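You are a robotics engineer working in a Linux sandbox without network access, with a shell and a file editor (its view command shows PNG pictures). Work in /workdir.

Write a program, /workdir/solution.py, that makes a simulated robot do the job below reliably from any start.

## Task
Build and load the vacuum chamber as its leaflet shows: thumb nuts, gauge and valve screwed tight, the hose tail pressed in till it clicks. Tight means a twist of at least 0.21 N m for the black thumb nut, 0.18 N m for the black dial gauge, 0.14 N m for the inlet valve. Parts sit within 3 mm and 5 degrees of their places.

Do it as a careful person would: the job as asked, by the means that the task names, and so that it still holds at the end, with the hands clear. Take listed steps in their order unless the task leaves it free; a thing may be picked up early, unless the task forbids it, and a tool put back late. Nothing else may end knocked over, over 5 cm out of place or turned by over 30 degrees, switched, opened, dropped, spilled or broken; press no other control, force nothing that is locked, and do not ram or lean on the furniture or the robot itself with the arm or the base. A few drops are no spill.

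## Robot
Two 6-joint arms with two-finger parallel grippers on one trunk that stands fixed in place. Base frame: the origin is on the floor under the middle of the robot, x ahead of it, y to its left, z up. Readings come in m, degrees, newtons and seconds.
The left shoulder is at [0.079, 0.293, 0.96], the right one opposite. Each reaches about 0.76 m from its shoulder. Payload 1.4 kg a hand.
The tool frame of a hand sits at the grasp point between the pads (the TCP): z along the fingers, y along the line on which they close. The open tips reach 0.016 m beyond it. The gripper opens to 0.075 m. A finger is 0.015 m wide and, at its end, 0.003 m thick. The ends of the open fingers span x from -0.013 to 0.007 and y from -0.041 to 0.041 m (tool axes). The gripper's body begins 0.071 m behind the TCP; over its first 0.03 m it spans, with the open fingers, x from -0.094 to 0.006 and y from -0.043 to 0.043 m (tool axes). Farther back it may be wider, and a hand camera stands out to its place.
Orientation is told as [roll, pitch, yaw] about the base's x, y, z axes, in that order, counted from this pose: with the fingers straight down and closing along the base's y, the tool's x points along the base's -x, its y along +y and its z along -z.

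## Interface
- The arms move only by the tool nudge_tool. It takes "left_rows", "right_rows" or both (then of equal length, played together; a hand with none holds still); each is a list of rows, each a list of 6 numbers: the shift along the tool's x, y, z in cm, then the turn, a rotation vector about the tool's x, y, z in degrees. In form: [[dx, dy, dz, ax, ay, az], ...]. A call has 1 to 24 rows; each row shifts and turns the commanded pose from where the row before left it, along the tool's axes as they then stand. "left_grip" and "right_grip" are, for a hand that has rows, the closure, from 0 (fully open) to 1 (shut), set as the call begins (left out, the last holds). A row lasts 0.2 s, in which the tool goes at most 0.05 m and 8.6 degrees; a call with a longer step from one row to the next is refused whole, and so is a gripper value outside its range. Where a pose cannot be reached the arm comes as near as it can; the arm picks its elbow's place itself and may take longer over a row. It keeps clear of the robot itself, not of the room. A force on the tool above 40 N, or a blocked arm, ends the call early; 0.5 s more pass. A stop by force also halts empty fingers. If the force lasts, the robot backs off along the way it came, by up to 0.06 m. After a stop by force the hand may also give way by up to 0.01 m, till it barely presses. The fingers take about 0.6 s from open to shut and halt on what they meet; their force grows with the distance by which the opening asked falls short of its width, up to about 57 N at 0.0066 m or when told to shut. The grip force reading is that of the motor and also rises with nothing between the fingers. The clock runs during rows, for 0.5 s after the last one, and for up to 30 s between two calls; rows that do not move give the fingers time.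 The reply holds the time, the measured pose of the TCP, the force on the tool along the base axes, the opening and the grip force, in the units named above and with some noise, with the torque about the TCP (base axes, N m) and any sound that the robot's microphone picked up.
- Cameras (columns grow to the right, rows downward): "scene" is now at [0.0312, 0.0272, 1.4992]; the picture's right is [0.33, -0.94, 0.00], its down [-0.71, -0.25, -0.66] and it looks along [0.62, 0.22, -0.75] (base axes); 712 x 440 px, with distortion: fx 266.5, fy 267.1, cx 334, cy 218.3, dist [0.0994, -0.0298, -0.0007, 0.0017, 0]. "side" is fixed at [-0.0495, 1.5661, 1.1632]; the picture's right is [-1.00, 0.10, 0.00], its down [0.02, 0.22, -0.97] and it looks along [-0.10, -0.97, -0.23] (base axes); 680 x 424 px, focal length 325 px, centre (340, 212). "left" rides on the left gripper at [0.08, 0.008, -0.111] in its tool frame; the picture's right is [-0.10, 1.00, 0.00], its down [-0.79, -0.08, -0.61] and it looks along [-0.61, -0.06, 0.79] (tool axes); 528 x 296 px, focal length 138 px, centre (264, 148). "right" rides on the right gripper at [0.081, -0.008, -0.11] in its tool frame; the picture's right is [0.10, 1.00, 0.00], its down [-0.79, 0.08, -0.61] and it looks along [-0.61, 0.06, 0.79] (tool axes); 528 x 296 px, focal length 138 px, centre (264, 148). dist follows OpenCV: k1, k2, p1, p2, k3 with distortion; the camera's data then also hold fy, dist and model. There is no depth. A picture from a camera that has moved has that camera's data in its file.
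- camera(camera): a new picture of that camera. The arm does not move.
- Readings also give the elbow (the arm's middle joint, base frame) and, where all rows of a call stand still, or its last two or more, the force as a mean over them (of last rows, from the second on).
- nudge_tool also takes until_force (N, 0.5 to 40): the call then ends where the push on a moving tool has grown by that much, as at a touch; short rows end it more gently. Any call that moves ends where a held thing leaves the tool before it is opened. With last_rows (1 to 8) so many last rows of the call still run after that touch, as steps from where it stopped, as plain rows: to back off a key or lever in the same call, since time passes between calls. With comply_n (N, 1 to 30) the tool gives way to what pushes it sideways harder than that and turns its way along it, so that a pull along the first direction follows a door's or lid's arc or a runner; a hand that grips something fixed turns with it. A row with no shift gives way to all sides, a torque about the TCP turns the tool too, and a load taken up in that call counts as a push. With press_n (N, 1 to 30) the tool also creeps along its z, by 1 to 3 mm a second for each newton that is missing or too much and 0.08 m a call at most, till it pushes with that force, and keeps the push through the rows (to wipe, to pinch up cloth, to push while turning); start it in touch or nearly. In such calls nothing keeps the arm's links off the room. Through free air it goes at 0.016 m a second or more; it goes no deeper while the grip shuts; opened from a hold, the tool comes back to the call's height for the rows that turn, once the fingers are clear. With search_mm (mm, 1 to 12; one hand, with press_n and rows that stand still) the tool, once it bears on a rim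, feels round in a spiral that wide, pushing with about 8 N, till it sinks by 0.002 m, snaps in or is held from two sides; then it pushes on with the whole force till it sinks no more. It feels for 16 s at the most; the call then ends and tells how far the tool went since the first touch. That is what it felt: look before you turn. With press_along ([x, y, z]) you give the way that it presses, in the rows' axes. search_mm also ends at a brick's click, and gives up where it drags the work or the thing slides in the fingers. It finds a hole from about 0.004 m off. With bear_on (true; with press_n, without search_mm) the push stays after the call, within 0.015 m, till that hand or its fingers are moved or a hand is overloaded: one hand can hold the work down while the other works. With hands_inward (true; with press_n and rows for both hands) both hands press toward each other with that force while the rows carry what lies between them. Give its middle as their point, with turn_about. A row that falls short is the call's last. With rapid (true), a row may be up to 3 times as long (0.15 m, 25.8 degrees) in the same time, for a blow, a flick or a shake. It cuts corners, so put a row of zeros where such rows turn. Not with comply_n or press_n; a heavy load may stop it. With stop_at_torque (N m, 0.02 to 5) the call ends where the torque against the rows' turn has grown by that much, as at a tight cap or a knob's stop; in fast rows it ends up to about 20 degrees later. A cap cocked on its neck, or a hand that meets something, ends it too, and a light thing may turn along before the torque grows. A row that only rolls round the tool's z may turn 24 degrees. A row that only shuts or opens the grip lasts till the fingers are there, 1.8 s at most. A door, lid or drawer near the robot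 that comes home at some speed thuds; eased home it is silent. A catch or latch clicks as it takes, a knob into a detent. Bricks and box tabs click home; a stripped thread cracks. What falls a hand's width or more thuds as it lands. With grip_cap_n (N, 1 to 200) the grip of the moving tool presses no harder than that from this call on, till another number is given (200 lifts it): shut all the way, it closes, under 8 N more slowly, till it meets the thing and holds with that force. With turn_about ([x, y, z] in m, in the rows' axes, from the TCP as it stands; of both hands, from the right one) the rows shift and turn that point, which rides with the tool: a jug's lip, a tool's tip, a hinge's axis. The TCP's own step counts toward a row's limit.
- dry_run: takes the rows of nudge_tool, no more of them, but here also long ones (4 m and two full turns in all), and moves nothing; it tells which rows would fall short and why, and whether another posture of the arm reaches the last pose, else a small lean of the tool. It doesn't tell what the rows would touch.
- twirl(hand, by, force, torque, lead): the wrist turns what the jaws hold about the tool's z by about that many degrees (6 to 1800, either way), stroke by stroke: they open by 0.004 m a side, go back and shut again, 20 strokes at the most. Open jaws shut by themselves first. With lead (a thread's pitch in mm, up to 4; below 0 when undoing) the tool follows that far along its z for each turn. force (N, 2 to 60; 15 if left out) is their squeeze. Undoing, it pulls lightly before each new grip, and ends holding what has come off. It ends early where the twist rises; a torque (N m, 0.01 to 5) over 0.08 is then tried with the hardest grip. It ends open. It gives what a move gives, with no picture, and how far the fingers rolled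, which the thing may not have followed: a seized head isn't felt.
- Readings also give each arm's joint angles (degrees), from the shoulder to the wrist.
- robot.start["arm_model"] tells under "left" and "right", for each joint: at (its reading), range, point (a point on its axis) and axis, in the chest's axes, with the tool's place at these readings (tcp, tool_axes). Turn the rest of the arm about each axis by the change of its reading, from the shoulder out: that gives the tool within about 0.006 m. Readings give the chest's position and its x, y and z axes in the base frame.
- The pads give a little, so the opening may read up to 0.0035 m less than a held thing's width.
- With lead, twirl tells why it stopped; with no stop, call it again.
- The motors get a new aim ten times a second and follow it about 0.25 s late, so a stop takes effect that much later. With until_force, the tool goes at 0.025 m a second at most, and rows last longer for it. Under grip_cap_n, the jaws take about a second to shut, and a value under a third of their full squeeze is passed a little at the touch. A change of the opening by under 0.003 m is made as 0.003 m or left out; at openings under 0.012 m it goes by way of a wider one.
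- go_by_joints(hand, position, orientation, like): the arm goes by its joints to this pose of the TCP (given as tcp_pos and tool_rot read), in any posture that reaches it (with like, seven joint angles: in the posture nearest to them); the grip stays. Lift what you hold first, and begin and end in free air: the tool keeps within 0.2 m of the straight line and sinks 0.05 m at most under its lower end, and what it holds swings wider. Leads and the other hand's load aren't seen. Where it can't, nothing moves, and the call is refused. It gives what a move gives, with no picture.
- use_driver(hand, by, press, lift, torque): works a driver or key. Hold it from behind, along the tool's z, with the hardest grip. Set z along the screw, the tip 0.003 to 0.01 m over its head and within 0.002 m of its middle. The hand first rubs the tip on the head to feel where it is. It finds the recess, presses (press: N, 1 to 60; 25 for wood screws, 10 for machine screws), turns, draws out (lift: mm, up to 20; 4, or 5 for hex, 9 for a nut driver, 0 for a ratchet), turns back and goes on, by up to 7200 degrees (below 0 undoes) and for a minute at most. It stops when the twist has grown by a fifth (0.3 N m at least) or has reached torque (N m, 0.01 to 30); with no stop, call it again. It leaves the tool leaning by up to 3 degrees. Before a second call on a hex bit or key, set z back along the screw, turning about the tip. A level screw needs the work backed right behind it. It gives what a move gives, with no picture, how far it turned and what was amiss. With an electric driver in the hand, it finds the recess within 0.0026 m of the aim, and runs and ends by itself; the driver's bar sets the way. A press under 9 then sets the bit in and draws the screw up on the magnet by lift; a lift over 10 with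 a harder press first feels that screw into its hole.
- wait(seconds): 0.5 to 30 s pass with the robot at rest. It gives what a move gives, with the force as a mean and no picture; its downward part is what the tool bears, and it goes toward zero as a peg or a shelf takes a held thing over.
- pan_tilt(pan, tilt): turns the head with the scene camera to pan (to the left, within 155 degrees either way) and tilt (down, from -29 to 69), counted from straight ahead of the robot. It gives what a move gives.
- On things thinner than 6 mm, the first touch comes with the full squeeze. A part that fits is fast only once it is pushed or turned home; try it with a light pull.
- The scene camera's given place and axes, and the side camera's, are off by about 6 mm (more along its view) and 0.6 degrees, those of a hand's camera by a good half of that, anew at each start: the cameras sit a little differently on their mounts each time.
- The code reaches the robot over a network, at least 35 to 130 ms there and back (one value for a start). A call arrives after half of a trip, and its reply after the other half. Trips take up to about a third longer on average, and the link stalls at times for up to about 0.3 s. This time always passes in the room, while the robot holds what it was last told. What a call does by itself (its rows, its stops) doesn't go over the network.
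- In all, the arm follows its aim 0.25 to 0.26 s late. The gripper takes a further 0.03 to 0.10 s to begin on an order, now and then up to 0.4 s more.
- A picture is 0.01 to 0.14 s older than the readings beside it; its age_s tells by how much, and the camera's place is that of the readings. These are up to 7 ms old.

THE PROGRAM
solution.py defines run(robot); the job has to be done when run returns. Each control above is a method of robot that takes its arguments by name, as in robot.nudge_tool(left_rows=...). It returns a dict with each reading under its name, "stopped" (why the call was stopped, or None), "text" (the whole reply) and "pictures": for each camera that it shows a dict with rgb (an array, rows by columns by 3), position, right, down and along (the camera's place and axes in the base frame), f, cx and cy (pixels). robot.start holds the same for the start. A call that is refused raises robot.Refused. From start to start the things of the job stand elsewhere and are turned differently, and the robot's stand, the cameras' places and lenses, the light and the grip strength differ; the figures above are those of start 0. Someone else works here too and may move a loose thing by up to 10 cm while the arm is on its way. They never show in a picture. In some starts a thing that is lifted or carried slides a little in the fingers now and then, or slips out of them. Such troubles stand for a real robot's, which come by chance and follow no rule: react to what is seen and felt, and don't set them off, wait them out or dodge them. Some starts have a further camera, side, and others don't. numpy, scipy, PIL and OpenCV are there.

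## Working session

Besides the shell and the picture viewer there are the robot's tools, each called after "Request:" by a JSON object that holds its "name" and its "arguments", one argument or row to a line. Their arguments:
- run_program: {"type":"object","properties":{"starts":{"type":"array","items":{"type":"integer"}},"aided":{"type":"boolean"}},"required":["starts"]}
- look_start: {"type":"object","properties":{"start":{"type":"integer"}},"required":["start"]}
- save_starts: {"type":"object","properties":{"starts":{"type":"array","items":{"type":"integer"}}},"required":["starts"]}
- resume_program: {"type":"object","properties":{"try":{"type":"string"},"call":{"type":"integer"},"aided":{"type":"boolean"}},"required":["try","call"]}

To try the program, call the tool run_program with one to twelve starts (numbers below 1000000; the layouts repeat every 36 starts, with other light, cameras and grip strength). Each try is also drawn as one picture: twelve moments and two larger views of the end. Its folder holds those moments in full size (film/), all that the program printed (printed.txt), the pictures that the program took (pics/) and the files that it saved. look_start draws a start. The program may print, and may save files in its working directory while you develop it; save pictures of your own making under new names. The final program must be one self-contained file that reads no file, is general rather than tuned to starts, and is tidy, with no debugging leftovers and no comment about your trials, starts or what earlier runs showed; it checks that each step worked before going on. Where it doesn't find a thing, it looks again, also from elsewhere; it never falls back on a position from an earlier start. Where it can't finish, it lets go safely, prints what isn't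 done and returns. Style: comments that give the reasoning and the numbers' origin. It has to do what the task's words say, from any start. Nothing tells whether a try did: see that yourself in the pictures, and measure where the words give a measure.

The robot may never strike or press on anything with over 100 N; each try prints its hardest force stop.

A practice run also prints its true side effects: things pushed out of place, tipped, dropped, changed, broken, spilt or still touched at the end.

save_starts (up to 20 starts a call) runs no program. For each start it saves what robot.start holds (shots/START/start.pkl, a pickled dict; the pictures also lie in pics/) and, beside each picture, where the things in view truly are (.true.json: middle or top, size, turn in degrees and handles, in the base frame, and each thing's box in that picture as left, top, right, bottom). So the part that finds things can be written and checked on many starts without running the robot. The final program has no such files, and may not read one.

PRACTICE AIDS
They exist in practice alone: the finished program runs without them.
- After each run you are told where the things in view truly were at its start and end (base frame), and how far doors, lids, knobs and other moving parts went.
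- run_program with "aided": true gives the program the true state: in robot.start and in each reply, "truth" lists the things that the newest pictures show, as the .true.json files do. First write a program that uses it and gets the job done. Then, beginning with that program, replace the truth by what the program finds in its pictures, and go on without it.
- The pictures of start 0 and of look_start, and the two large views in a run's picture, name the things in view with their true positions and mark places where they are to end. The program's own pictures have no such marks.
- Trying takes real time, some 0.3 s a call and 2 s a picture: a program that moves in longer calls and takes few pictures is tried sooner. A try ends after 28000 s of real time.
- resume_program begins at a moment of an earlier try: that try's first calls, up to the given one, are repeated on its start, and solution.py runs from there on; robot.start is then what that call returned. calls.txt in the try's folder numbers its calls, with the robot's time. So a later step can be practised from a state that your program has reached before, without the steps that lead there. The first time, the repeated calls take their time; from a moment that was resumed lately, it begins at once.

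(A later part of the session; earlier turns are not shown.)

```bash
cd /workdir && cat src/j_grips.py src/k_handling.py
```

```text
# ---------------------------------------------------------------------------
# Grips. The fingers always close level; the hand may lean about that line, which
# lengthens its reach. About 20 degrees suits the slant of the fingertips best.
# ---------------------------------------------------------------------------

PAD = np.array([(x, 0, z) for z in np.arange(-15, 16.1, 0.5) for x in np.arange(-9, 6.1, 0.5)
                if x > -6 - 1.1 * (16 - z)]) * MM
LEANS = np.array([0, 6, 12, 18, 24, 30, 36, 42, 47, 52]) * DEG
BOTH_WAYS = (0, 180)

# kind: [(where on the part, directions of closing, width there, height of the fingertips and of the
#         top of the faces they grip, how much worse this grip is than the best)], in mm and degrees
PINCHES = {
    "base": [(45 * np.array([np.cos(a * DEG), np.sin(a * DEG)]), (a, a + 180), 2.6, 14.5, 25.6, 0)
             for a in range(0, 360, 10)],
    "black gasket": [((54.2, 0), BOTH_WAYS, 11.3, -1.5, 4, 0)],
    "red gasket": [((53.3, 0), BOTH_WAYS, 13, 2, 10, 0)],
    "tube": [((51.4, 0), BOTH_WAYS, 5.2, 88, 110, 0)],
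    "cradle": [((x, 0), (90,), 30, 10, 20, abs(x) / 20) for x in (-20, 0, 20)],
    "blank": [((0, 0), (0,), 20, 58, 80, 0)],
    "sinker": [((0, 0), (90,), 30, 3, 12, 0)] + [((0, 0), range(0, 180, 15), 13, 14, 24, 1)],
    "lid": [(at, range(30, 360, 60), 26, 8, 16, 0) for at in PORTS.values()],
    "washer": [((0, 0), (0,), 22, -3.5, 2, 0)],
    "nut": [((0, 0), (0,), 30, 3, 15, 0)],
    "ring": [((0, 0), (0,), 20, -1.5, 3, 0)],
    "valve": [((0, 0), range(0, 360, 15), 19, 31.5, 43.7, 0)],
    "gauge": [((0, 0), (90, 270), 22, 40, 62, 0)],
    "tail": [((0, 0), (0,), 8, 10.5, 30, 0)],
}
SIDE_ROOM = 8 * MM  # between each open finger and the part


class Grip:
    """The tool's pose T in a part's axes, with the pads' touching part centred on `at`."""

    def __init__(self, at, across, lean, width, tip, top, cost=0.0):
        R = hand_axes(across - np.pi / 2, lean)
        pad = PAD @ R.T
        height = tip * MM - pad[:, 2].min()
        touching = pad[pad[:, 2] + height < top * MM].mean(0)
        self.T = pose(R, np.r_[np.array(at) * MM - touching[:2], height])
        self.lean, self.width, self.tip = lean, width * MM, tip * MM
        self.cost = cost + abs(lean - 20 * DEG) / (30 * DEG)


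def grips_for(kind):
    return [Grip(at, across * DEG, lean, *rest) for at, directions, *rest in PINCHES[kind]
            for across in directions for lean in LEANS]


def upright_ways(arm, poses, rise):
    """Joint angles (..., 5, 6) along the straight way up from tool poses."""
    poses = np.repeat(poses[..., None, :, :], 5, -3)
    poses[..., 2, 3] += rise * np.array([0, 0.2, 0.45, 0.7, 1])
    return arm.chain.solve(poses)


def way_costs(space, poses, rise, opening):
    """How poor each tool pose is, with the way up from it: inf if it is unreachable or in something."""
    q = upright_ways(space.arm, poses, rise)
    room = space.arm.room(q).min(-1)
    costs = np.full(room.shape, np.inf)
    able = np.argwhere(room > 1.5 * DEG)
    for first in range(0, len(able), 100):
        some = tuple(able[first:first + 100].T)
        crowding = space.crowding(q[some], opening).max(-1)
        # The wrist's sideways joint is best near its middle: there its small steps move the tip level.
        sideways = (q[some][:, 0, 4] - 90 * DEG) / (35 * DEG)
        costs[some] = np.where(crowding < 12, crowding + 8 * DEG / room[some] + sideways ** 2, np.inf)
    return costs


class Plan:
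    """Which arm takes a part with which grip, and the part's turn about its own axis at each end."""

    def __init__(self, cost, arm=None, grip=None, yaws=None):
        self.cost, self.arm, self.grip, self.yaws = cost, arm, grip, yaws


def best_plan(arms, thing, ends, grips=None):
    """`ends` are (part's pose, the turns allowed there, rise, room beside the fingers, things around)."""
    grips = grips or grips_for(thing.kind)
    best = Plan(np.inf)
    for arm, width in itertools.product(arms, {grip.width for grip in grips}):
        some = [grip for grip in grips if grip.width == width]
        costs, chosen = np.array([grip.cost for grip in some]), []
        for T, yaws, rise, side_room, things in ends:
            live = costs < best.cost
            poses = np.array([T @ flat(yaw=yaw) for yaw in yaws]) @ np.array([grip.T for grip in some])[:, None]
            each = np.full(poses.shape[:2], np.inf)
            each[live] = way_costs(Space(arm, things), poses[live], rise, width + 2 * side_room)
            costs, chosen = costs + each.min(1), chosen + [np.asarray(yaws)[each.argmin(1)]]
        if costs.min() < best.cost:
            best = Plan(costs.min(), arm, some[costs.argmin()], [yaws[costs.argmin()] for yaws in chosen])
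    return best


# ---------------------------------------------------------------------------
# Handling: taking a part, bringing it over its place under both hands' cameras, setting it in.
# ---------------------------------------------------------------------------

SQUEEZE = {"ring": 8, "washer": 40, "cradle": 20, "black gasket": 20, "red gasket": 20, "blank": 25, "nut": 40,
           "sinker": 35, "gauge": 35, "valve": 35, "tube": 45}  # N; the rest take the full grip
HOVER = 13 * MM
HIDDEN = ("washer", "ring", "nut")  # from the side, a finger covers these


def lifted(T, by):
    return shifted(T, by * EZ)


def nearest_turn(T, like, symmetry):
    """T turned about its own axis, as its symmetry allows, to lie as near as it can to `like`."""
    angle = yaw_of(inverse(T) @ like)
    return T @ flat(yaw=angle - (wrapped(angle, 2 * np.pi / symmetry) if symmetry else 0))


class Moved(Failed):
    """A part was found some way from where the plan had it."""


class Handling(Cell):
    def fit(self, views, thing, spread, T=None, reaches=(4, 3, 2, 1.5, 1.5), start=None):
        return Fit(views, thing.solids, thing.T if T is None else T, spread, self.hiding(thing), reaches, start)

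    def sight(self, view, thing, doubt, turns=(0,), rise=1.2):
        """The best fit of a standing part that may lie up to `doubt` from its place, and turned."""
        trials, others = [], self.hiding(thing)
        for angle in turns:
            T = flat(*thing.T[:3, 3], angle) @ pose(thing.T[:3, :3])
            outline = Outline(view, thing.solids, T, others)
            if len(outline.at) > 5:
                shift, merit = outline.best_slide(T, doubt)
                trials.append((merit, shifted(T, shift)))
        starts = [T for _, T in sorted(trials, key=lambda trial: -trial[0])[:3]] + [thing.T]
        return max((self.fit([view], thing, (5, 5, rise, rise / 3, rise / 3, 5), T, (3, 3, 2, 1.5, 1.5))
                    for T in starts), key=lambda fit: fit.match)

    def set_pose(self, thing, T):
        """Take over a part's place and yaw, for it and all that is built on it or lies on it."""
        change = flat(*T[:2, 3], 0, yaw_of(T)) @ inverse(flat(*thing.T[:2, 3], 0, yaw_of(thing.T)))
        for other in self.things:
            if other is thing or (other.fitted and thing.kind == "base"):
                other.T = change @ other.T

    def find_again(self, thing, arm, doubt=8 * MM):
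        """Look at a standing part from nearby; returns its fitted pose."""
        view, correction = self.look(arm), np.eye(4)
        if thing.on_tray:  # a small part's own outline tells its distance poorly
            correction = self.anchored(view, [self.one("tray")] + [t for t in self.things if t.on_tray])
        fit = self.sight(view, thing, doubt, rise=0.1 if thing.on_tray else 1.2)
        note("  sight", thing.kind, (fit.T[:3, 3] - thing.T[:3, 3]) * 1000, wrapped(yaw_of(fit.T) - yaw_of(thing.T)) / DEG, fit.match, fit.seen)  #dev
        if fit.match < 0.35:
            raise Failed(f"the {thing.kind} is not where it was")
        self.set_pose(thing, fit.T)
        return inverse(correction) @ fit.T

    def reach_for(self, arm, thing, grip, yaw, rise, side_room=SIDE_ROOM):
        """Bring the open fingers round a part."""
        held_at = flat(yaw=yaw) @ grip.T
        way = upright_ways(arm, thing.T @ held_at, rise)
        self.make_room(arm, way)
        arm.set_opening(grip.width + 2 * side_room)
        self.go(arm, way[-1])
        T = self.find_again(thing, arm, 25 * MM if thing.kind in PAINT else 10 * MM)
        frame = inverse(held_at) @ pose(at=held_at[:3, 3])  # level, at the TCP
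        arm.move(arm.hover(frame, T @ held_at @ frame, 10 * MM), 0.012)
        T = self.find_again(thing, arm)
        goal = flat(*T[:3, 3], yaw_of(T)) @ held_at @ frame
        arm.trim(frame, goal, 0.8 * MM)
        arm.sink(np.zeros(3), goal[2, 3])
        note("  at grasp", (arm.tool[:3, 3] - goal[:3, 3]) * 1000, turn_vector(arm.tool @ frame @ inverse(goal)) / DEG)  #dev
        return flat(*T[:3, 3], yaw_of(T)) @ flat(yaw=yaw)

    def close_on(self, arm, thing, grip):
        arm.grip(0, 7, grip_cap_n=SQUEEZE.get(thing.kind, 200))
        note("  opening", arm.opening * 1000, arm.reading("finger_force"))  #dev
        # The pads give by up to 3.5 mm; a curved wall reads 2 mm thicker than it is.
        if not max(grip.width - 4 * MM, 1 * MM) < arm.opening < grip.width + 4 * MM:
            raise Failed(f"the fingers closed to {arm.opening / MM:.1f} mm on the {thing.kind}")

    def take(self, plan, thing, rise):
        arm, grip = plan.arm, plan.grip
        T = self.reach_for(arm, thing, grip, plan.yaws[0], rise)
        before = arm.tool
        self.close_on(arm, thing, grip)
        # The closing fingers centre the part between them.
        in_hand = inverse(before) @ T
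        in_hand[1, 3] = inverse(grip.T)[1, 3]
        arm.held, arm.in_hand, arm.as_taken, arm.grasp, thing.on_tray = thing, in_hand, in_hand, grip, False
        arm.rise(rise)
        self.check_hold(arm, [self.look(arm)], anew=True)
        arm.as_taken = arm.in_hand

    def check_hold(self, arm, views, correction=np.eye(4), anew=False):
        """See how the part sits in the fingers. Between the pads it can only slide, and swing about the line of grip."""
        thing, tool = arm.held, correction @ arm.tool
        if arm.opening < max(1 * MM, arm.grasp.width - 5 * MM):
            raise Failed(f"the {thing.kind} has left the fingers")
        pads = inverse(arm.as_taken) @ pose(hand_axes(0, arm.grasp.lean).T, (0, 0, 10 * MM))
        to_part = np.kron(np.eye(2), pads[:3, :3])
        to_part[:3, 3:] = np.cross(pads[:3, 3], pads[:3, :3].T).T
        spread = to_part * np.array([1.0, 0.5, 1.0, 0.7, 2.5 if anew else 5, 0.7]) * np.repeat([MM, DEG], 3)
        fit = self.fit(views, thing, spread @ spread.T, tool @ arm.as_taken, start=tool @ arm.in_hand)
        change = inverse(pads) @ inverse(tool @ arm.as_taken) @ fit.T @ pads  #dev
        note("    held", change[:3, 3] * 1000, turn_vector(change) / DEG, fit.match, fit.seen, arm.opening * 1000)  #dev
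        if fit.match < 0.25:
            raise Failed(f"the {thing.kind} is not seen in the fingers")
        # Against the steel lid a single picture is faint: it has to speak clearly for a change.
        kept = self.fit(views, thing, [0.01] * 6, tool @ arm.in_hand, (1.5,))
        note("      kept", kept.match)  #dev
        if anew or len(views) > 1 or fit.match > kept.match + 0.15:
            arm.in_hand = inverse(tool) @ fit.T

    # ----- the other hand as a second eye

    def watch(self, worker, postures, points):
        """Put the other hand's camera where it sees these points well, across the worker's line of sight."""
        arm, random, count = self.other(worker), np.random.default_rng(0), 6000
        middle = points.mean(0)
        around_z, up, far, aside, lean, roll = random.uniform(
            [-180 * DEG, 10 * DEG, 0.10, -60 * DEG, 20 * DEG, -25 * DEG],
            [180 * DEG, 50 * DEG, 0.32, 60 * DEG, 85 * DEG, 25 * DEG], (count, 6)).T
        poses = np.tile(np.eye(4), (count, 1, 1))
        poses[:, :3, :3] = about(2, around_z + np.pi + aside) @ about(1, -lean) @ about(2, roll) @ FINGERS_DOWN
        poses[:, :3, 3] = (middle + far[:, None] * (about(2, around_z) @ about(1, -up))[..., 0]
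                           - poses[:, :3, :3] @ arm.mount[:3, 3])
        q = np.vstack([arm.q, arm.chain.solve(poses)])
        stay = np.arange(len(q)) == 0
        able = arm.room(q) > 3 * DEG
        q, stay = q[able], stay[able]
        cameras = arm.chain.tool(q) @ arm.mount
        seen = (points - cameras[:, None, :3, 3]) @ cameras[:, :3, :3]
        slopes = seen[..., :2] / np.maximum(seen[..., 2:], 0.01)
        # The picture spans slopes of 1.9 by 1.07; its own fingers fill the half with y over 0.
        inside = (np.abs(slopes[..., 0]) < 1.7) & (slopes[..., 1] > -0.98) & (slopes[..., 1] < -0.08)
        sight, own_sight = (unit(middle - T[..., :3, 3]) for T in (cameras, worker.chain.tool(postures[0]) @ worker.mount))
        merit = inside.mean(1) ** 2 * norm(np.cross(sight, own_sight)) / (norm(seen.mean(1)) + 0.05) * (1 + 0.3 * stay)
        some = np.argsort(-merit)[:500]
        some = some[Space(arm, self.standing(), worker, postures).clearance(q[some], arm.opening) > 0.015][:80]
        tool = worker.chain.tool(postures[0])
        hiding = [(hand_solids(worker.opening, worker.chain.sign), tool)] + [
            (t.solids, t.T) for t in self.standing() if t.kind in ("base", "lid", "gauge", "valve", "blank", "sinker")
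            and norm(t.T[:2, 3] - middle[:2]) < 0.25]
        for k in some:
            shown = np.ones(len(points), bool)
            for solids, T in hiding:
                there, eye = apply(inverse(T), points), apply(inverse(T), cameras[k, :3, 3])
                for solid in solids:
                    shown &= solid.clear or ~solid.hides(there, eye)
            merit[k] *= shown.mean()
        for k in sorted(some, key=lambda k: -merit[k])[:5]:
            try:
                note("  watch", merit[k], stay[k], (cameras[k, :3, 3] - middle) * 1000)  #dev
                return stay[k] or self.go(arm, q[k], may_park=False)
            except Failed:
                continue

    def anchored(self, view, anchors=None):
        """Correct a view's pose so that it shows the chamber, or these things, as known; returns the correction."""
        anchors = anchors or [self.one("base")] + [lid for lid in self.all("lid") if lid.fitted]
        base = anchors[0]
        solids = [solid.moved(inverse(base.T) @ t.T) for t in anchors for solid in t.solids]
        start, others, fits = inverse(view.arm.corrections.get(base.kind, np.eye(4))) @ base.T, self.hiding(*anchors), []
        for reaches in ((5, 4, 3, 2, 1.5, 1.5), (3, 2, 1.5, 1.5)):
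            fits.append(Fit([view], solids, base.T, (3, 3, 3, 0.5, 0.5, 0.5), others, reaches, start))
            start = pose(base.T[:3, :3], fits[0].T[:3, 3])  # the shiny rods can hold a fit at a wrong turn
        fit = max(fits, key=lambda fit: fit.match)
        correction = view.arm.corrections[base.kind] = base.T @ inverse(fit.T) if fit.match > 0.3 else np.eye(4)
        note("    anchor", view.arm.side, (fit.T[:3, 3] - base.T[:3, 3]) * 1000, turn_vector(fit.T @ inverse(base.T)) / DEG, fit.match, fit.seen)  #dev
        view.T = correction @ view.T
        return correction

    def sight_seat(self, arm, seat, views):
        """See how the held part and its seat lie; returns the seat's mouth as the arm reads it."""
        thing, target, base = arm.held, seat.target, self.one("base")
        correction = [self.anchored(view) for view in views][0]
        if target is not base:
            others = self.hiding(target, *[t for t in (base, self.one("lid")) if target.kind in ("rod", "port")])
            fit = Fit(views, target.solids, seat.expected, np.array([1, 1, 0.5, 0.3, 0.3, 1]) * len(views) / 2, others,
                      (2.5, 2, 1.5, 1.5))
            note("    target", (fit.T[:3, 3] - seat.expected[:3, 3]) * 1000, fit.match, fit.seen)  #dev
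            target.T = fit.T if fit.match > 0.3 and fit.seen > 0.6 else target.T
        self.check_hold(arm, views, correction)
        mouth = inverse(correction) @ lifted(target.T @ seat.at, seat.entry)
        return nearest_turn(mouth, arm.tool @ arm.in_hand, thing.symmetry if seat.lever else 0)

    def eyes_on(self, arm):
        return [self.look(a) for a in (arm, self.other(arm))[:1 if arm.held.kind in HIDDEN else 2]]

    def line_up(self, arm, seat):
        """Bring the held part to a few millimetres over its seat's mouth, and return that."""
        sunk = False
        for _ in range(6):
            mouth = self.sight_seat(arm, seat, self.eyes_on(arm))
            miss = arm.landing_miss(arm.in_hand, mouth)
            above = (arm.tool @ arm.in_hand)[2, 3] - mouth[2, 3]
            landed = arm.chain.tool(arm.swung(arm.q, arm.in_hand[:3, 3], mouth[2, 3])) @ arm.in_hand
            askew = tilt_of(inverse(mouth) @ landed)
            note("    miss", miss[:2] * 1000, miss[2] / DEG, "askew", askew / DEG, "above", above * 1000)  #dev
            if norm(miss[:2]) > 6 * MM or abs(miss[2]) > 3 * DEG or askew > 2.5 * DEG or above < 0.5 * MM:
                arm.move(arm.hover(arm.in_hand, mouth, HOVER), 0.004)
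            elif sunk and norm(miss * [1, 1, seat.lever]) < 2 * MM:
                break
            arm.trim(arm.in_hand, mouth, 0.7 * MM, seat.lever)
            arm.sink(arm.in_hand[:3, 3], mouth[2, 3] + 4.5 * MM)
            sunk = True
        return mouth

    # ----- setting in and letting go

    def feel_in(self, arm, seat, mouth, pecks=16):
        """Sink the part into the mouth. While it stands on the rim, peck where the hole most likely is.

        The hole is sought among guesses (x, y, z, yaw). The cameras place it to about 0.4 mm, now and then to 1;
        a single camera is less sure along its line of sight, and there the rim's height tells how far off it was.
        """
        point, depth = arm.in_hand[:3, 3], min(7 * MM, seat.entry - seat.drop)
        random, scale, count = np.random.default_rng(0), np.array([1, 1, seat.lever]), 900
        sight = unit(mouth[:3, 3] - (arm.tool @ arm.mount)[:3, 3]) * (2.0 if arm.held.kind in HIDDEN else 0.5)
        guesses = (random.normal(size=(count, 4)) * random.choice([0.4, 0.4, 1.0], (count, 1))
                   + np.outer(random.normal(size=count), np.r_[sight, 0])) * MM
        holes, rims = guesses[:, [0, 1, 3]] * [1, 1, 0.6 * (seat.lever > 0)], []
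        odds, near = np.ones(count), np.exp(-cdist(holes, holes, "sqeuclidean") / (2 * seat.play ** 2))
        arm.trim(arm.in_hand, mouth, max(0.3 * MM, seat.play / 3), seat.lever)
        arm.sink(point, mouth[2, 3] - 5 * MM, 0)
        for _ in range(pecks):
            for _ in range(3):
                under = mouth[2, 3] - (arm.tool @ arm.in_hand)[2, 3]
                rim = np.median(rims) if rims else 0.3 * MM
                if under < rim - (0.7 * MM if rims else 2 * MM):  # it has not come down that far
                    arm.friction[1, 0] += 0.3 * DEG
                elif under < rim + 1 * MM or under > 0.65 * depth:
                    break
                arm.sink(point, mouth[2, 3] - depth - 2 * MM, 0)
            under = mouth[2, 3] - (arm.tool @ arm.in_hand)[2, 3]
            at = -arm.landing_miss(arm.in_hand, mouth) * scale
            note("    under", under * 1000, "at", at * 1000, ((arm.tool @ arm.in_hand) - mouth)[:2, 3] * 1000)  #dev
            if under > 0.65 * depth:
                return True
            rims.append(under)
            odds *= 1 - 0.8 * np.exp(-(norm(holes - at) / seat.play) ** 4)
            # The wrist and the pads give by about 0.4 mm under a peck.
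            level = np.exp(-0.5 * ((np.median(rims[:3]) - 0.3 * MM + guesses[:, 2]) / (0.5 * MM)) ** 2) + 1e-3
            step = holes[np.argmax(near @ (odds * level))] - at
            arm.jog(arm.in_hand, step / np.maximum(scale, 1e-6), seat.lever, 0.2 * MM, mouth[2, 3] - under - 4.5 * MM)
        return False

    def set_in(self, arm, seat):
        for _ in range(3):
            mouth = self.line_up(arm, seat)
            checkpoint(self, "lined up " + arm.held.kind)  #dev
            if seat.drop >= seat.entry:
                arm.trim(arm.in_hand, mouth, 0.3 * MM)
                arm.sink(arm.in_hand[:3, 3], mouth[2, 3])
                break
            if self.feel_in(arm, seat, mouth):
                break
            arm.move(arm.hover(arm.in_hand, mouth, HOVER), 0.004)
        else:
            raise Failed(f"the {arm.held.kind} does not go into its seat")
        goal = lifted(mouth, -seat.entry)
        if seat.entry - seat.drop > 4 * MM:
            down = None if seat.drop else np.r_[-2 * EZ, 0, 0, 0]
            arm.move(lifted(goal, seat.drop) @ inverse(arm.in_hand), 0.003, push=down, at=arm.in_hand[:3, 3])
            note("    down", ((arm.tool @ arm.in_hand)[:3, 3] - goal[:3, 3]) * 1000, turn_vector(arm.tool @ arm.in_hand @ inverse(goal)) / DEG)  #dev
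        return goal

    def let_go(self, arm, T, rise, side_room):
        thing, width = arm.held, arm.grasp.width
        arm.rest()
        arm.grip(width + 2 * side_room, 4)
        thing.T, arm.held = T, None
        arm.rise(rise)

    def fetch(self, thing, seat):
        place = seat.target.T @ seat.at
        plan = best_plan(self.arms, thing, [
            (thing.T, thing.yaws(), seat.lift, SIDE_ROOM, self.standing()),
            (lifted(place, seat.drop), thing.yaws(), seat.rise - seat.drop, seat.side_room, self.standing([thing]))])
        if not plan.arm:
            raise Failed(f"no way to bring the {thing.kind} to its place")
        arm = plan.arm
        note("PLAN", thing.kind, arm.side, plan.cost, plan.grip.lean / DEG, np.array(plan.yaws) / DEG)  #dev
        self.take(plan, thing, seat.lift)
        checkpoint(self, "took " + thing.kind)  #dev
        mouth = lifted(place @ flat(yaw=plan.yaws[1]), seat.entry)
        way = upright_ways(arm, mouth @ inverse(arm.in_hand), seat.rise - seat.entry)
        self.make_room(arm, way)
        self.go(arm, way[-1], 0.02)
        if thing.kind not in HIDDEN:
            self.watch(arm, way, apply(mouth, thing.corners[::max(len(thing.corners) // 12, 1)] * [1, 1, 0.3]))
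        mouth = self.sight_seat(arm, seat, [self.look(arm)])
        arm.move(arm.hover(arm.in_hand, mouth, HOVER), 0.006)
        checkpoint(self, "over " + thing.kind)  #dev
        return arm

    def install(self, thing, seat, arm=None):
        arm = arm or self.fetch(thing, seat)
        goal = self.set_in(arm, seat)
        T = nearest_turn(seat.target.T @ seat.at, goal, thing.symmetry)
        self.let_go(arm, T, max(seat.rise - seat.drop, 0.03), seat.side_room)
        views = [self.look(arm), self.look(self.other(arm))]
        for view in views:
            self.anchored(view)
        fit = self.fit(views, thing, (3, 3, 3, 3, 3, 3))
        note("  SITS", thing.kind, (fit.T[:3, 3] - T[:3, 3]) * 1000, turn_vector(fit.T @ inverse(T)) / DEG, fit.match, fit.seen)  #dev
        thing.fitted = True
        checkpoint(self, "done " + thing.kind)  #dev


class Seat:
    """Where a part goes: `at` in the target's axes. Heights over that, in mm: `entry`, where it first meets
    what guides it; `rise`, from where it comes straight down; `drop`, where it is let go."""

    def __init__(self, target, at, entry, rise, play, lever=0, drop=0, lift=30, side_room=4):
        self.target, self.expected, self.at = target, target.T, pose(at=np.array(at) * MM)
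        self.entry, self.rise, self.play, self.lever, self.drop, self.lift, self.side_room = (
            np.array([entry, rise, play, lever, drop, lift, side_room]) * MM)
```

```bash
cd /workdir && cat src/l_screwing.py dev/tail.py dev/common.py dev/t7.py dev/t4.py dev/t5.py dev/ed.py
```

```text
# ---------------------------------------------------------------------------
# Screwing. With the fingers upright the arms hardly reach the lid, so the hand stays
# leaned and circles the screw's axis, stroke by stroke.
# ---------------------------------------------------------------------------

TURNS = np.arange(-270, 271, 5) * DEG  # of the hand about a screw, counted from facing away from the shoulder


class Crank:
    """One arm's grip on an upright screw, and the range of turns that it can hold it at."""

    def __init__(self, arm, T, grip, space, opening):
        self.arm, self.grip, self.opening, self.at = arm, grip, opening, T[:3, 3].copy()
        out = T[:2, 3] - arm.chain.root[:2]
        angles = np.arctan2(out[1], out[0]) + TURNS - yaw_of(grip.T @ pose(FINGERS_DOWN))
        q = self.joints(angles)
        able = arm.room(q) > 5 * DEG
        able[able] = space.clearance(q[able], opening) > 1.5 * MM
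        runs = [list(run) for good, run in itertools.groupby(range(len(q)), lambda k: able[k]) if good]
        run = max(runs, key=lambda run: len(run) - 0.01 * abs(TURNS[run].mean()), default=[0])
        self.low, self.high = angles[run[0]], angles[run[-1]]
        self.span = self.high - self.low

    def joints(self, angles, down=0.0):
        poses = np.tile(pose(at=self.at), (len(angles), 1, 1))
        poses[:, :3, :3] = about(2, np.asarray(angles))
        poses[:, 2, 3] -= down
        return self.arm.chain.solve(poses @ self.grip.T)

    @property
    def angle(self):
        middle = (self.low + self.high) / 2
        return middle + wrapped(yaw_of(self.arm.tool @ inverse(self.grip.T)) - middle)

    def swing(self, to, down=0.0, step=7.5 * DEG, **options):
        """Circle the axis to an angle, `step` a row, and `down` lower."""
        count = int(abs(to - self.angle) / step) + 3
        speed = np.minimum(np.minimum(np.arange(count) + 1, count - np.arange(count)), 2.0)
        share = np.cumsum(speed) / speed.sum()
        self.arm.follow(self.joints(self.angle + share * (to - self.angle), share * down), at=self.point, **options)
        self.at[2] -= down

    @property
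    def point(self):
        return inverse(self.grip.T)[:3, 3]
import pickle, time, traceback, base64, zlib, io
np.set_printoptions(precision=2,suppress=True,linewidth=200)
LOG=[]; NOTES=[]; STATE=None; CALLS=[0]; T0=time.time()
def _slim(r):
    r={k:v for k,v in r.items() if k not in('arm_model',) and not (k=='text' and len(LOG)==0)}
    if r.get('pictures'): r['pictures']={c:{k:v for k,v in p.items() if k!='rgb'} for c,p in r['pictures'].items()}
    return r
def _call(self,name,**arguments):
    if not LOG: LOG.append(dict(name='start',n=CALLS[0],args={},reply=_slim(self.robot.start)))
    try: reply=getattr(self.robot,name)(**arguments)
    except self.robot.Refused as refusal:
        CALLS[0]+=1; note('REFUSED',name,str(refusal)[:200]); raise Failed(f"{name} was refused: {refusal}") from None
    CALLS[0]+=1; LOG.append(dict(name=name,n=CALLS[0],args=arguments,reply=_slim(reply),wall=time.time()-T0))
    extra=[l for l in reply.get('text','').split('\n') if l and not l.startswith(('clock','left_','right_','chest','head','left joints','right joints'))]
    if extra and name!='camera': note('   ~',' | '.join(extra)[:400])
    self.readings.update(reply); return reply
Link.call=_call
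def note(*a):
    NOTES.append(f'{CALLS[0]:4d} '+' '.join(f'{x:.2f}' if isinstance(x,float) else str(x) for x in a))
    with open('notes.txt','a') as f: f.write(NOTES[-1]+'\n')
def save_log(): pickle.dump(LOG,open('log.pkl','wb'))
def guarded(f):
    def run(robot):
        try: f(robot)
        except Exception: note(traceback.format_exc()); print(traceback.format_exc()[-700:])
        finally: note('wall',time.time()-T0,'cpu',time.process_time()); save_log()
    return run
ARM_DEFAULTS={"grasp":None,"corrections":{}}
def dump(cell):
    d={k:v for k,v in cell.__dict__.items() if k not in('link','arms','things','survey_views') and isinstance(v,(int,float,str,list,dict,tuple,np.ndarray,type(None)))}
    ix=lambda t: None if t is None else cell.things.index(t)
    return dict(cell=d,n=CALLS[0],readings=_slim(cell.link.readings),things=[{k:v for k,v in t.__dict__.items() if k not in('solids','body','corners','bounds','symmetry')} for t in cell.things],
        arms=[{**{k:v for k,v in a.__dict__.items() if k not in('link','chain','as_read','held','grasp')},'root':a.chain.root,'held':ix(a.held),'grasp':getattr(a,'grasp',None) and a.grasp.__dict__} for a in cell.arms])
def checkpoint(cell,label=''):
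    pickle.dump(dump(cell),open(f'state_{CALLS[0]}.pkl','wb')); note('CHECKPOINT',label,'wall',round(time.time()-T0),'clock',cell.link.readings.get('clock')); save_log()
def undump(cls,robot,d):
    cell=cls.__new__(cls); cell.__dict__.update(d['cell']); cell.link=Link(robot); cell.link.readings={**d['readings'],**cell.link.readings}; CALLS[0]=d['n']; cell.things=[]; cell.arms=[]
    for t in d['things']: cell.things.append(Thing(t['kind'],t['T'])); cell.things[-1].__dict__.update(t)
    for a in d['arms']:
        a=dict(a); arm=Arm.__new__(Arm); arm.link=cell.link; arm.chain=Chain(a['side']); arm.as_read=Chain(a['side']); arm.chain.root=a.pop('root'); arm.__dict__.update(copy.deepcopy(ARM_DEFAULTS)); arm.__dict__.update(a)
        arm.held=None if a['held'] is None else cell.things[a['held']]
        if a['grasp']: arm.grasp=Grip.__new__(Grip); arm.grasp.__dict__.update(a['grasp'])
        cell.arms.append(arm)
    return cell
def restore(cls,robot):
    return undump(cls,robot,pickle.loads(zlib.decompress(base64.b64decode(STATE)))) if STATE else None
def fmt(T): return f'{np.round(T[:3,3]*1000,1)} yaw {yaw_of(T)/DEG:.1f} tilt {tilt_of(T)/DEG:.1f}'
def retry(c,thing,seat,stop=False):
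    for k in range(3):
        try:
            arm=c.fetch(thing,seat); break
        except Failed as e:
            note('FAILED',e)
            for a in c.arms: a.held=None
            if thing.kind in PAINT: c.locate(thing)
    if not stop: c.install(thing,seat,arm)
    return arm
def tr(c,arm,kind,p):
    v=c.link.call('camera',camera=arm.side)
    t=[t for t in v.get('truth',[]) if kind in t['name']]
    if t: t=min(t,key=lambda t:norm(np.array(t['centre'])-p)); note('   TRUTH',t['name'],t['centre'],t['size'],t['foot_top_z'],t['yaw'],t['tilt'])
    else: note('   truth has',[t['name'][-8:] for t in v.get('truth',[])])
def crank_for(c,arm,thing,T,at,across,width,tip,top,opening):
    sp=Space(arm,c.standing([thing])); held=arm.held; arm.held=None
    ks=[Crank(arm,T,Grip(at,across*DEG,l*DEG,width,tip,top),sp,opening) for l in (12,18,24,30,36)]; arm.held=held
    note('spans',[round(k.span/DEG) for k in ks]); return max(ks,key=lambda k:min(k.span/DEG,200)-abs(k.grip.lean/DEG-20))
def st(c,k,s):
    arm=k.arm; note(s,'ang',k.angle/DEG,(apply(arm.tool,k.point)-k.at)*1000,(arm.aim-arm.neutral(arm.read()))/DEG,arm.opening*1000,arm.reading('moment'),arm.reading('finger_force'))
DOWN=np.array([[0,0,-1.5,0,0,0]]*2,float)
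def _t(robot):
    c=restore(Handling,robot); l,r=c.arms; base=c.one('base'); arm=l; nut=arm.held; lid=c.one('lid')
    rods=lambda k:Thing('rod',base.T@pose(at=np.r_[RODS[k],ROD_TOP]*MM))
    seat=Seat(rods(1),(0,0,-21),21,45,.45,drop=11); arm.grip(0,5,grip_cap_n=45)
    arm.as_taken=arm.in_hand=shifted(arm.in_hand,np.array([1.7,0,-.6])*MM)
    for k in range(3):
        mouth=c.line_up(arm,seat); ok=c.feel_in(arm,seat,mouth,10); note('ENTRY',ok)
        if k==2: break
        arm.rest(); arm.rise(mouth[2,3]+.012-(arm.tool@arm.in_hand)[2,3])
    if not ok: return
    arm.move(lifted(mouth,-10*MM)@inverse(arm.in_hand),.003,push=DOWN*2,at=arm.in_hand[:3,3])
    T=lifted(mouth,-14*MM); arm.rest(); arm.grip(.042,4); arm.held=None; nut.T=T; tr(c,arm,'nut',T[:3,3])
    k=crank_for(c,arm,nut,T,(0,0),0,30,3,15,.042); c.park(r)
    arm.move(arm.chain.tool(k.joints([k.angle])[0]),.003); turned=0
    for n in range(12):
        arm.set_opening(.042); k.swing(k.high,wait=1); st(c,k,'back')
        arm.set_opening(0); a=k.angle; k.swing(k.low,min(k.span/2/np.pi*.00125,k.at[2]-(mouth[2,3]-.021)),push=DOWN,wait=4,grip_cap_n=12); turned+=a-k.angle; st(c,k,f'turn {turned/DEG:.0f}')
        tr(c,arm,'nut',T[:3,3]); arm.rest()
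        if turned>2350*DEG: break
    arm.set_opening(.042); k.swing((k.high+k.low)/2+.5,wait=1); arm.grip(0,6,grip_cap_n=200); st(c,k,'hard'); tr(c,arm,'nut',T[:3,3])
    for m in (0,.2,.4,.6,.8,1,1.3,1.6,2):
        w=[[0,0,0,0,0,-m]]*2
        for rep in range(2): k.swing(k.angle-1*DEG,push=w,hold=4); st(c,k,f'torque {m}')
        tr(c,arm,'nut',T[:3,3])
    arm.rest(2); arm.grip(.042,4); arm.rise(.04); nut.fitted=True; nut.T=lifted(mouth,-.021); checkpoint(c,'nut done')
    ports={n:Thing('port',lid.T@pose(at=np.r_[xy,16]*MM)) for n,xy in PORTS.items()}
    for ring,n in zip(c.all('ring'),('valve','gauge')):
        try:
            arm=retry(c,ring,Seat(ports[n],(0,0,-1.3),3.3,30,1,drop=3.3,lift=20)); tr(c,arm,'ring',ports[n].T[:3,3])
        except Failed as e: note('FAILED',e); return
    valve=c.one('valve'); seat=Seat(ports['valve'],(0,0,1.7),12,35,.5,drop=6,lift=25)
    arm=retry(c,valve,seat,True); mouth=c.line_up(arm,seat); note('ENTRY',c.feel_in(arm,seat,mouth,12)); c.eyes_on(arm); tr(c,arm,'valve',mouth[:3,3])
run=guarded(_t)
def _t(robot):
    c=restore(Handling,robot); l,r=c.arms; link=c.link
    def wr(a): return np.r_[a.reading('contact_force'),a.reading('moment')]
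    base=c.one('base'); G=l.tool; push=np.zeros(6); last=push.copy(); push[0]=-13; push[5]=.3
    for k in range(1,7):
        goal=shifted(G,-.015*k*EX); lag=goal[:3,3]-l.tool[:3,3]
        l.follow(l.timed(l.line(goal,shifted(goal,.015*EX)),.004),push=np.array([last,push]))
        lag=goal[:3,3]-l.tool[:3,3]; ang=turn_vector(goal@inverse(l.tool))
        note('drag',push,lag*1000,ang/DEG,wr(l),l.opening*1000); last=push.copy(); push[:2]+=250*lag[:2]; push[5]+=5*ang[2]
    l.rest(3); l.grip(.014); 
    base.T=shifted(base.T,(l.tool[:3,3]-G[:3,3])*[1,1,0]); l.move(lifted(l.tool,.04)); c.find_again(base,l); l.move(lifted(l.tool,.12),.012); c.find_again(base,l); note(fmt(base.T)); checkpoint(c,'dragged')
run=guarded(_t)
def trials(c,arm,seat,mouth,offs,tilt):
    pt=arm.in_hand[:3,3]; where=lambda: ((arm.tool@arm.in_hand)[:3,3]-mouth[:3,3])*1000
    centre=(arm.tool@arm.in_hand)[:2,3]; y=unit(arm.tool[:3,1]*[1,1,0]); far=np.cross(y,EZ); rim=mouth[2,3]
    rel=lambda: np.array([far,y,EZ])@((arm.tool@arm.in_hand)[:3,3]-np.r_[centre,rim])*1000
    for dx,dy in offs:
        arm.rest(); arm.rise(rim+.008-(arm.tool@arm.in_hand)[2,3])
        m=pose(turn(-tilt*DEG*y)@mouth[:3,:3],np.r_[centre,rim]+(dx*far+dy*y)*MM)
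        arm.move(arm.hover(arm.in_hand,m,.011),.004); arm.trim(arm.in_hand,m,.4*MM); arm.sink(pt,rim+.003); arm.sink(pt,rim-.004,0); a=rel()
        arm.slide(pt,far*.005-.001*EZ,far*1.0-2*EZ); b=rel(); arm.sink(pt,rim-.009,0); d=rel()
        note('TRIAL',(dx,dy),a,b,d,'IN' if d[2]<-4.5 else 'no')
        c.check_hold(arm,[c.look(arm)])
    arm.rest(); arm.rise(rim+.012-(arm.tool@arm.in_hand)[2,3])
def tr(c,arm,kind):
    v=c.link.call('camera',camera=arm.side); p=(arm.tool@arm.in_hand)[:3,3]
    t=[t for t in v.get('truth',[]) if kind in t['name']]
    if t: t=min(t,key=lambda t:norm(np.array(t['centre'])-p)); note('   TRUTH',t['centre'],t['foot_top_z'],t['yaw'])
def _t(robot):
    c=restore(Handling,robot); l,r=c.arms; base=c.one('base')
    for t in c.things: t.on_tray=t.kind in('washer','ring','gauge','valve','tail')
    retry(c,c.one('red gasket'),Seat(c.one('tube'),(0,0,104),6,50,1))
    retry(c,c.one('lid'),Seat(base,(0,0,131),29,45,.5,74))
    rods=lambda k:Thing('rod',base.T@pose(at=np.r_[RODS[k],ROD_TOP]*MM))
    for w,k in zip(c.all('washer'),(1,0,2)):
        seat=Seat(rods(k),(0,0,-23),23,45,.45,drop=4.5,lift=20); arm=retry(c,w,seat,True)
        if k==0:
            mouth=c.line_up(arm,seat)
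            if c.feel_in(arm,seat,mouth): trials(c,arm,seat,mouth,[(-2.5,0),(-2.5,1),(-2.5,-1),(-1,1.5),(-4,-1.5)],7)
        c.install(w,seat,arm)
    nut=min(c.all('nut'),key=lambda n:norm(n.T[:2,3]-l.chain.root[:2])); seat=Seat(rods(1),(0,0,-21),21,45,.45)
    arm=retry(c,nut,seat,True); mouth=c.line_up(arm,seat); c.watch(arm,np.array([arm.q]),apply(mouth,nut.corners[::3])); o=c.other(arm)
    if not c.feel_in(arm,seat,mouth,12): return
    trials(c,arm,seat,mouth,[(-2.5,0),(-2.5,1),(-1.5,-1)],5)
    mouth=c.line_up(arm,seat)
    if not c.feel_in(arm,seat,mouth,12): return
    where=lambda: ((arm.tool@arm.in_hand)[:3,3]-mouth[:3,3])*1000
    def st(s): note(s,where(),(arm.aim-arm.read())/DEG,arm.opening*1000,arm.reading('moment'),c.link.readings['clock']); tr(c,arm,'nut')
    down=np.array([[0,0,-3,0,0,0]]*2,float); at=arm.in_hand[:3,3]
    for d in (12,18,21): arm.move(lifted(mouth,-d*MM)@inverse(arm.in_hand),.003,push=down,at=at); st('down'); c.look(o)
    A=flat(*(arm.tool@arm.in_hand)[:3,3]); H=inverse(A)@arm.tool
    def path(a,b,dz=0):
        n=int(abs(b-a)/7)+2; return arm.chain.solve(np.array([A@flat(z=dz*k,yaw=(a+(b-a)*k)*DEG)@H for k in np.linspace(0,1,n)[1:]]))
    arm.follow(path(0,-60),push=down,at=at); st('cw'); c.look(o)
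    if where()[2]>-8: return
    for k in range(14):
        A[2,3]=(arm.tool@arm.in_hand)[2,3]
        arm.rest(); arm.set_opening(.042); arm.follow(path(-60,60),wait=1); st('back')
        if k%3==0: c.look(o)
        arm.set_opening(0); arm.follow(path(60,-60,-.0005),push=down*.5,at=at,wait=4,grip_cap_n=12); st('turn')
run=guarded(_t)
class Ed:
    def __init__(s,f): s.f='/workdir/'+f; s.s=open(s.f).read()
    def __enter__(s): return s
    def __exit__(s,t,*a):
        if t is None: open(s.f,'w').write(s.s)
    def sub(s,a,b,n=1):
        assert s.s.count(a)==n,(s.s.count(a),a); s.s=s.s.replace(a,b)
    def between(s,a,b,new):
        i=s.s.index(a); j=s.s.index(b,i) if b else len(s.s); s.s=s.s[:i]+new+s.s[j:]
```

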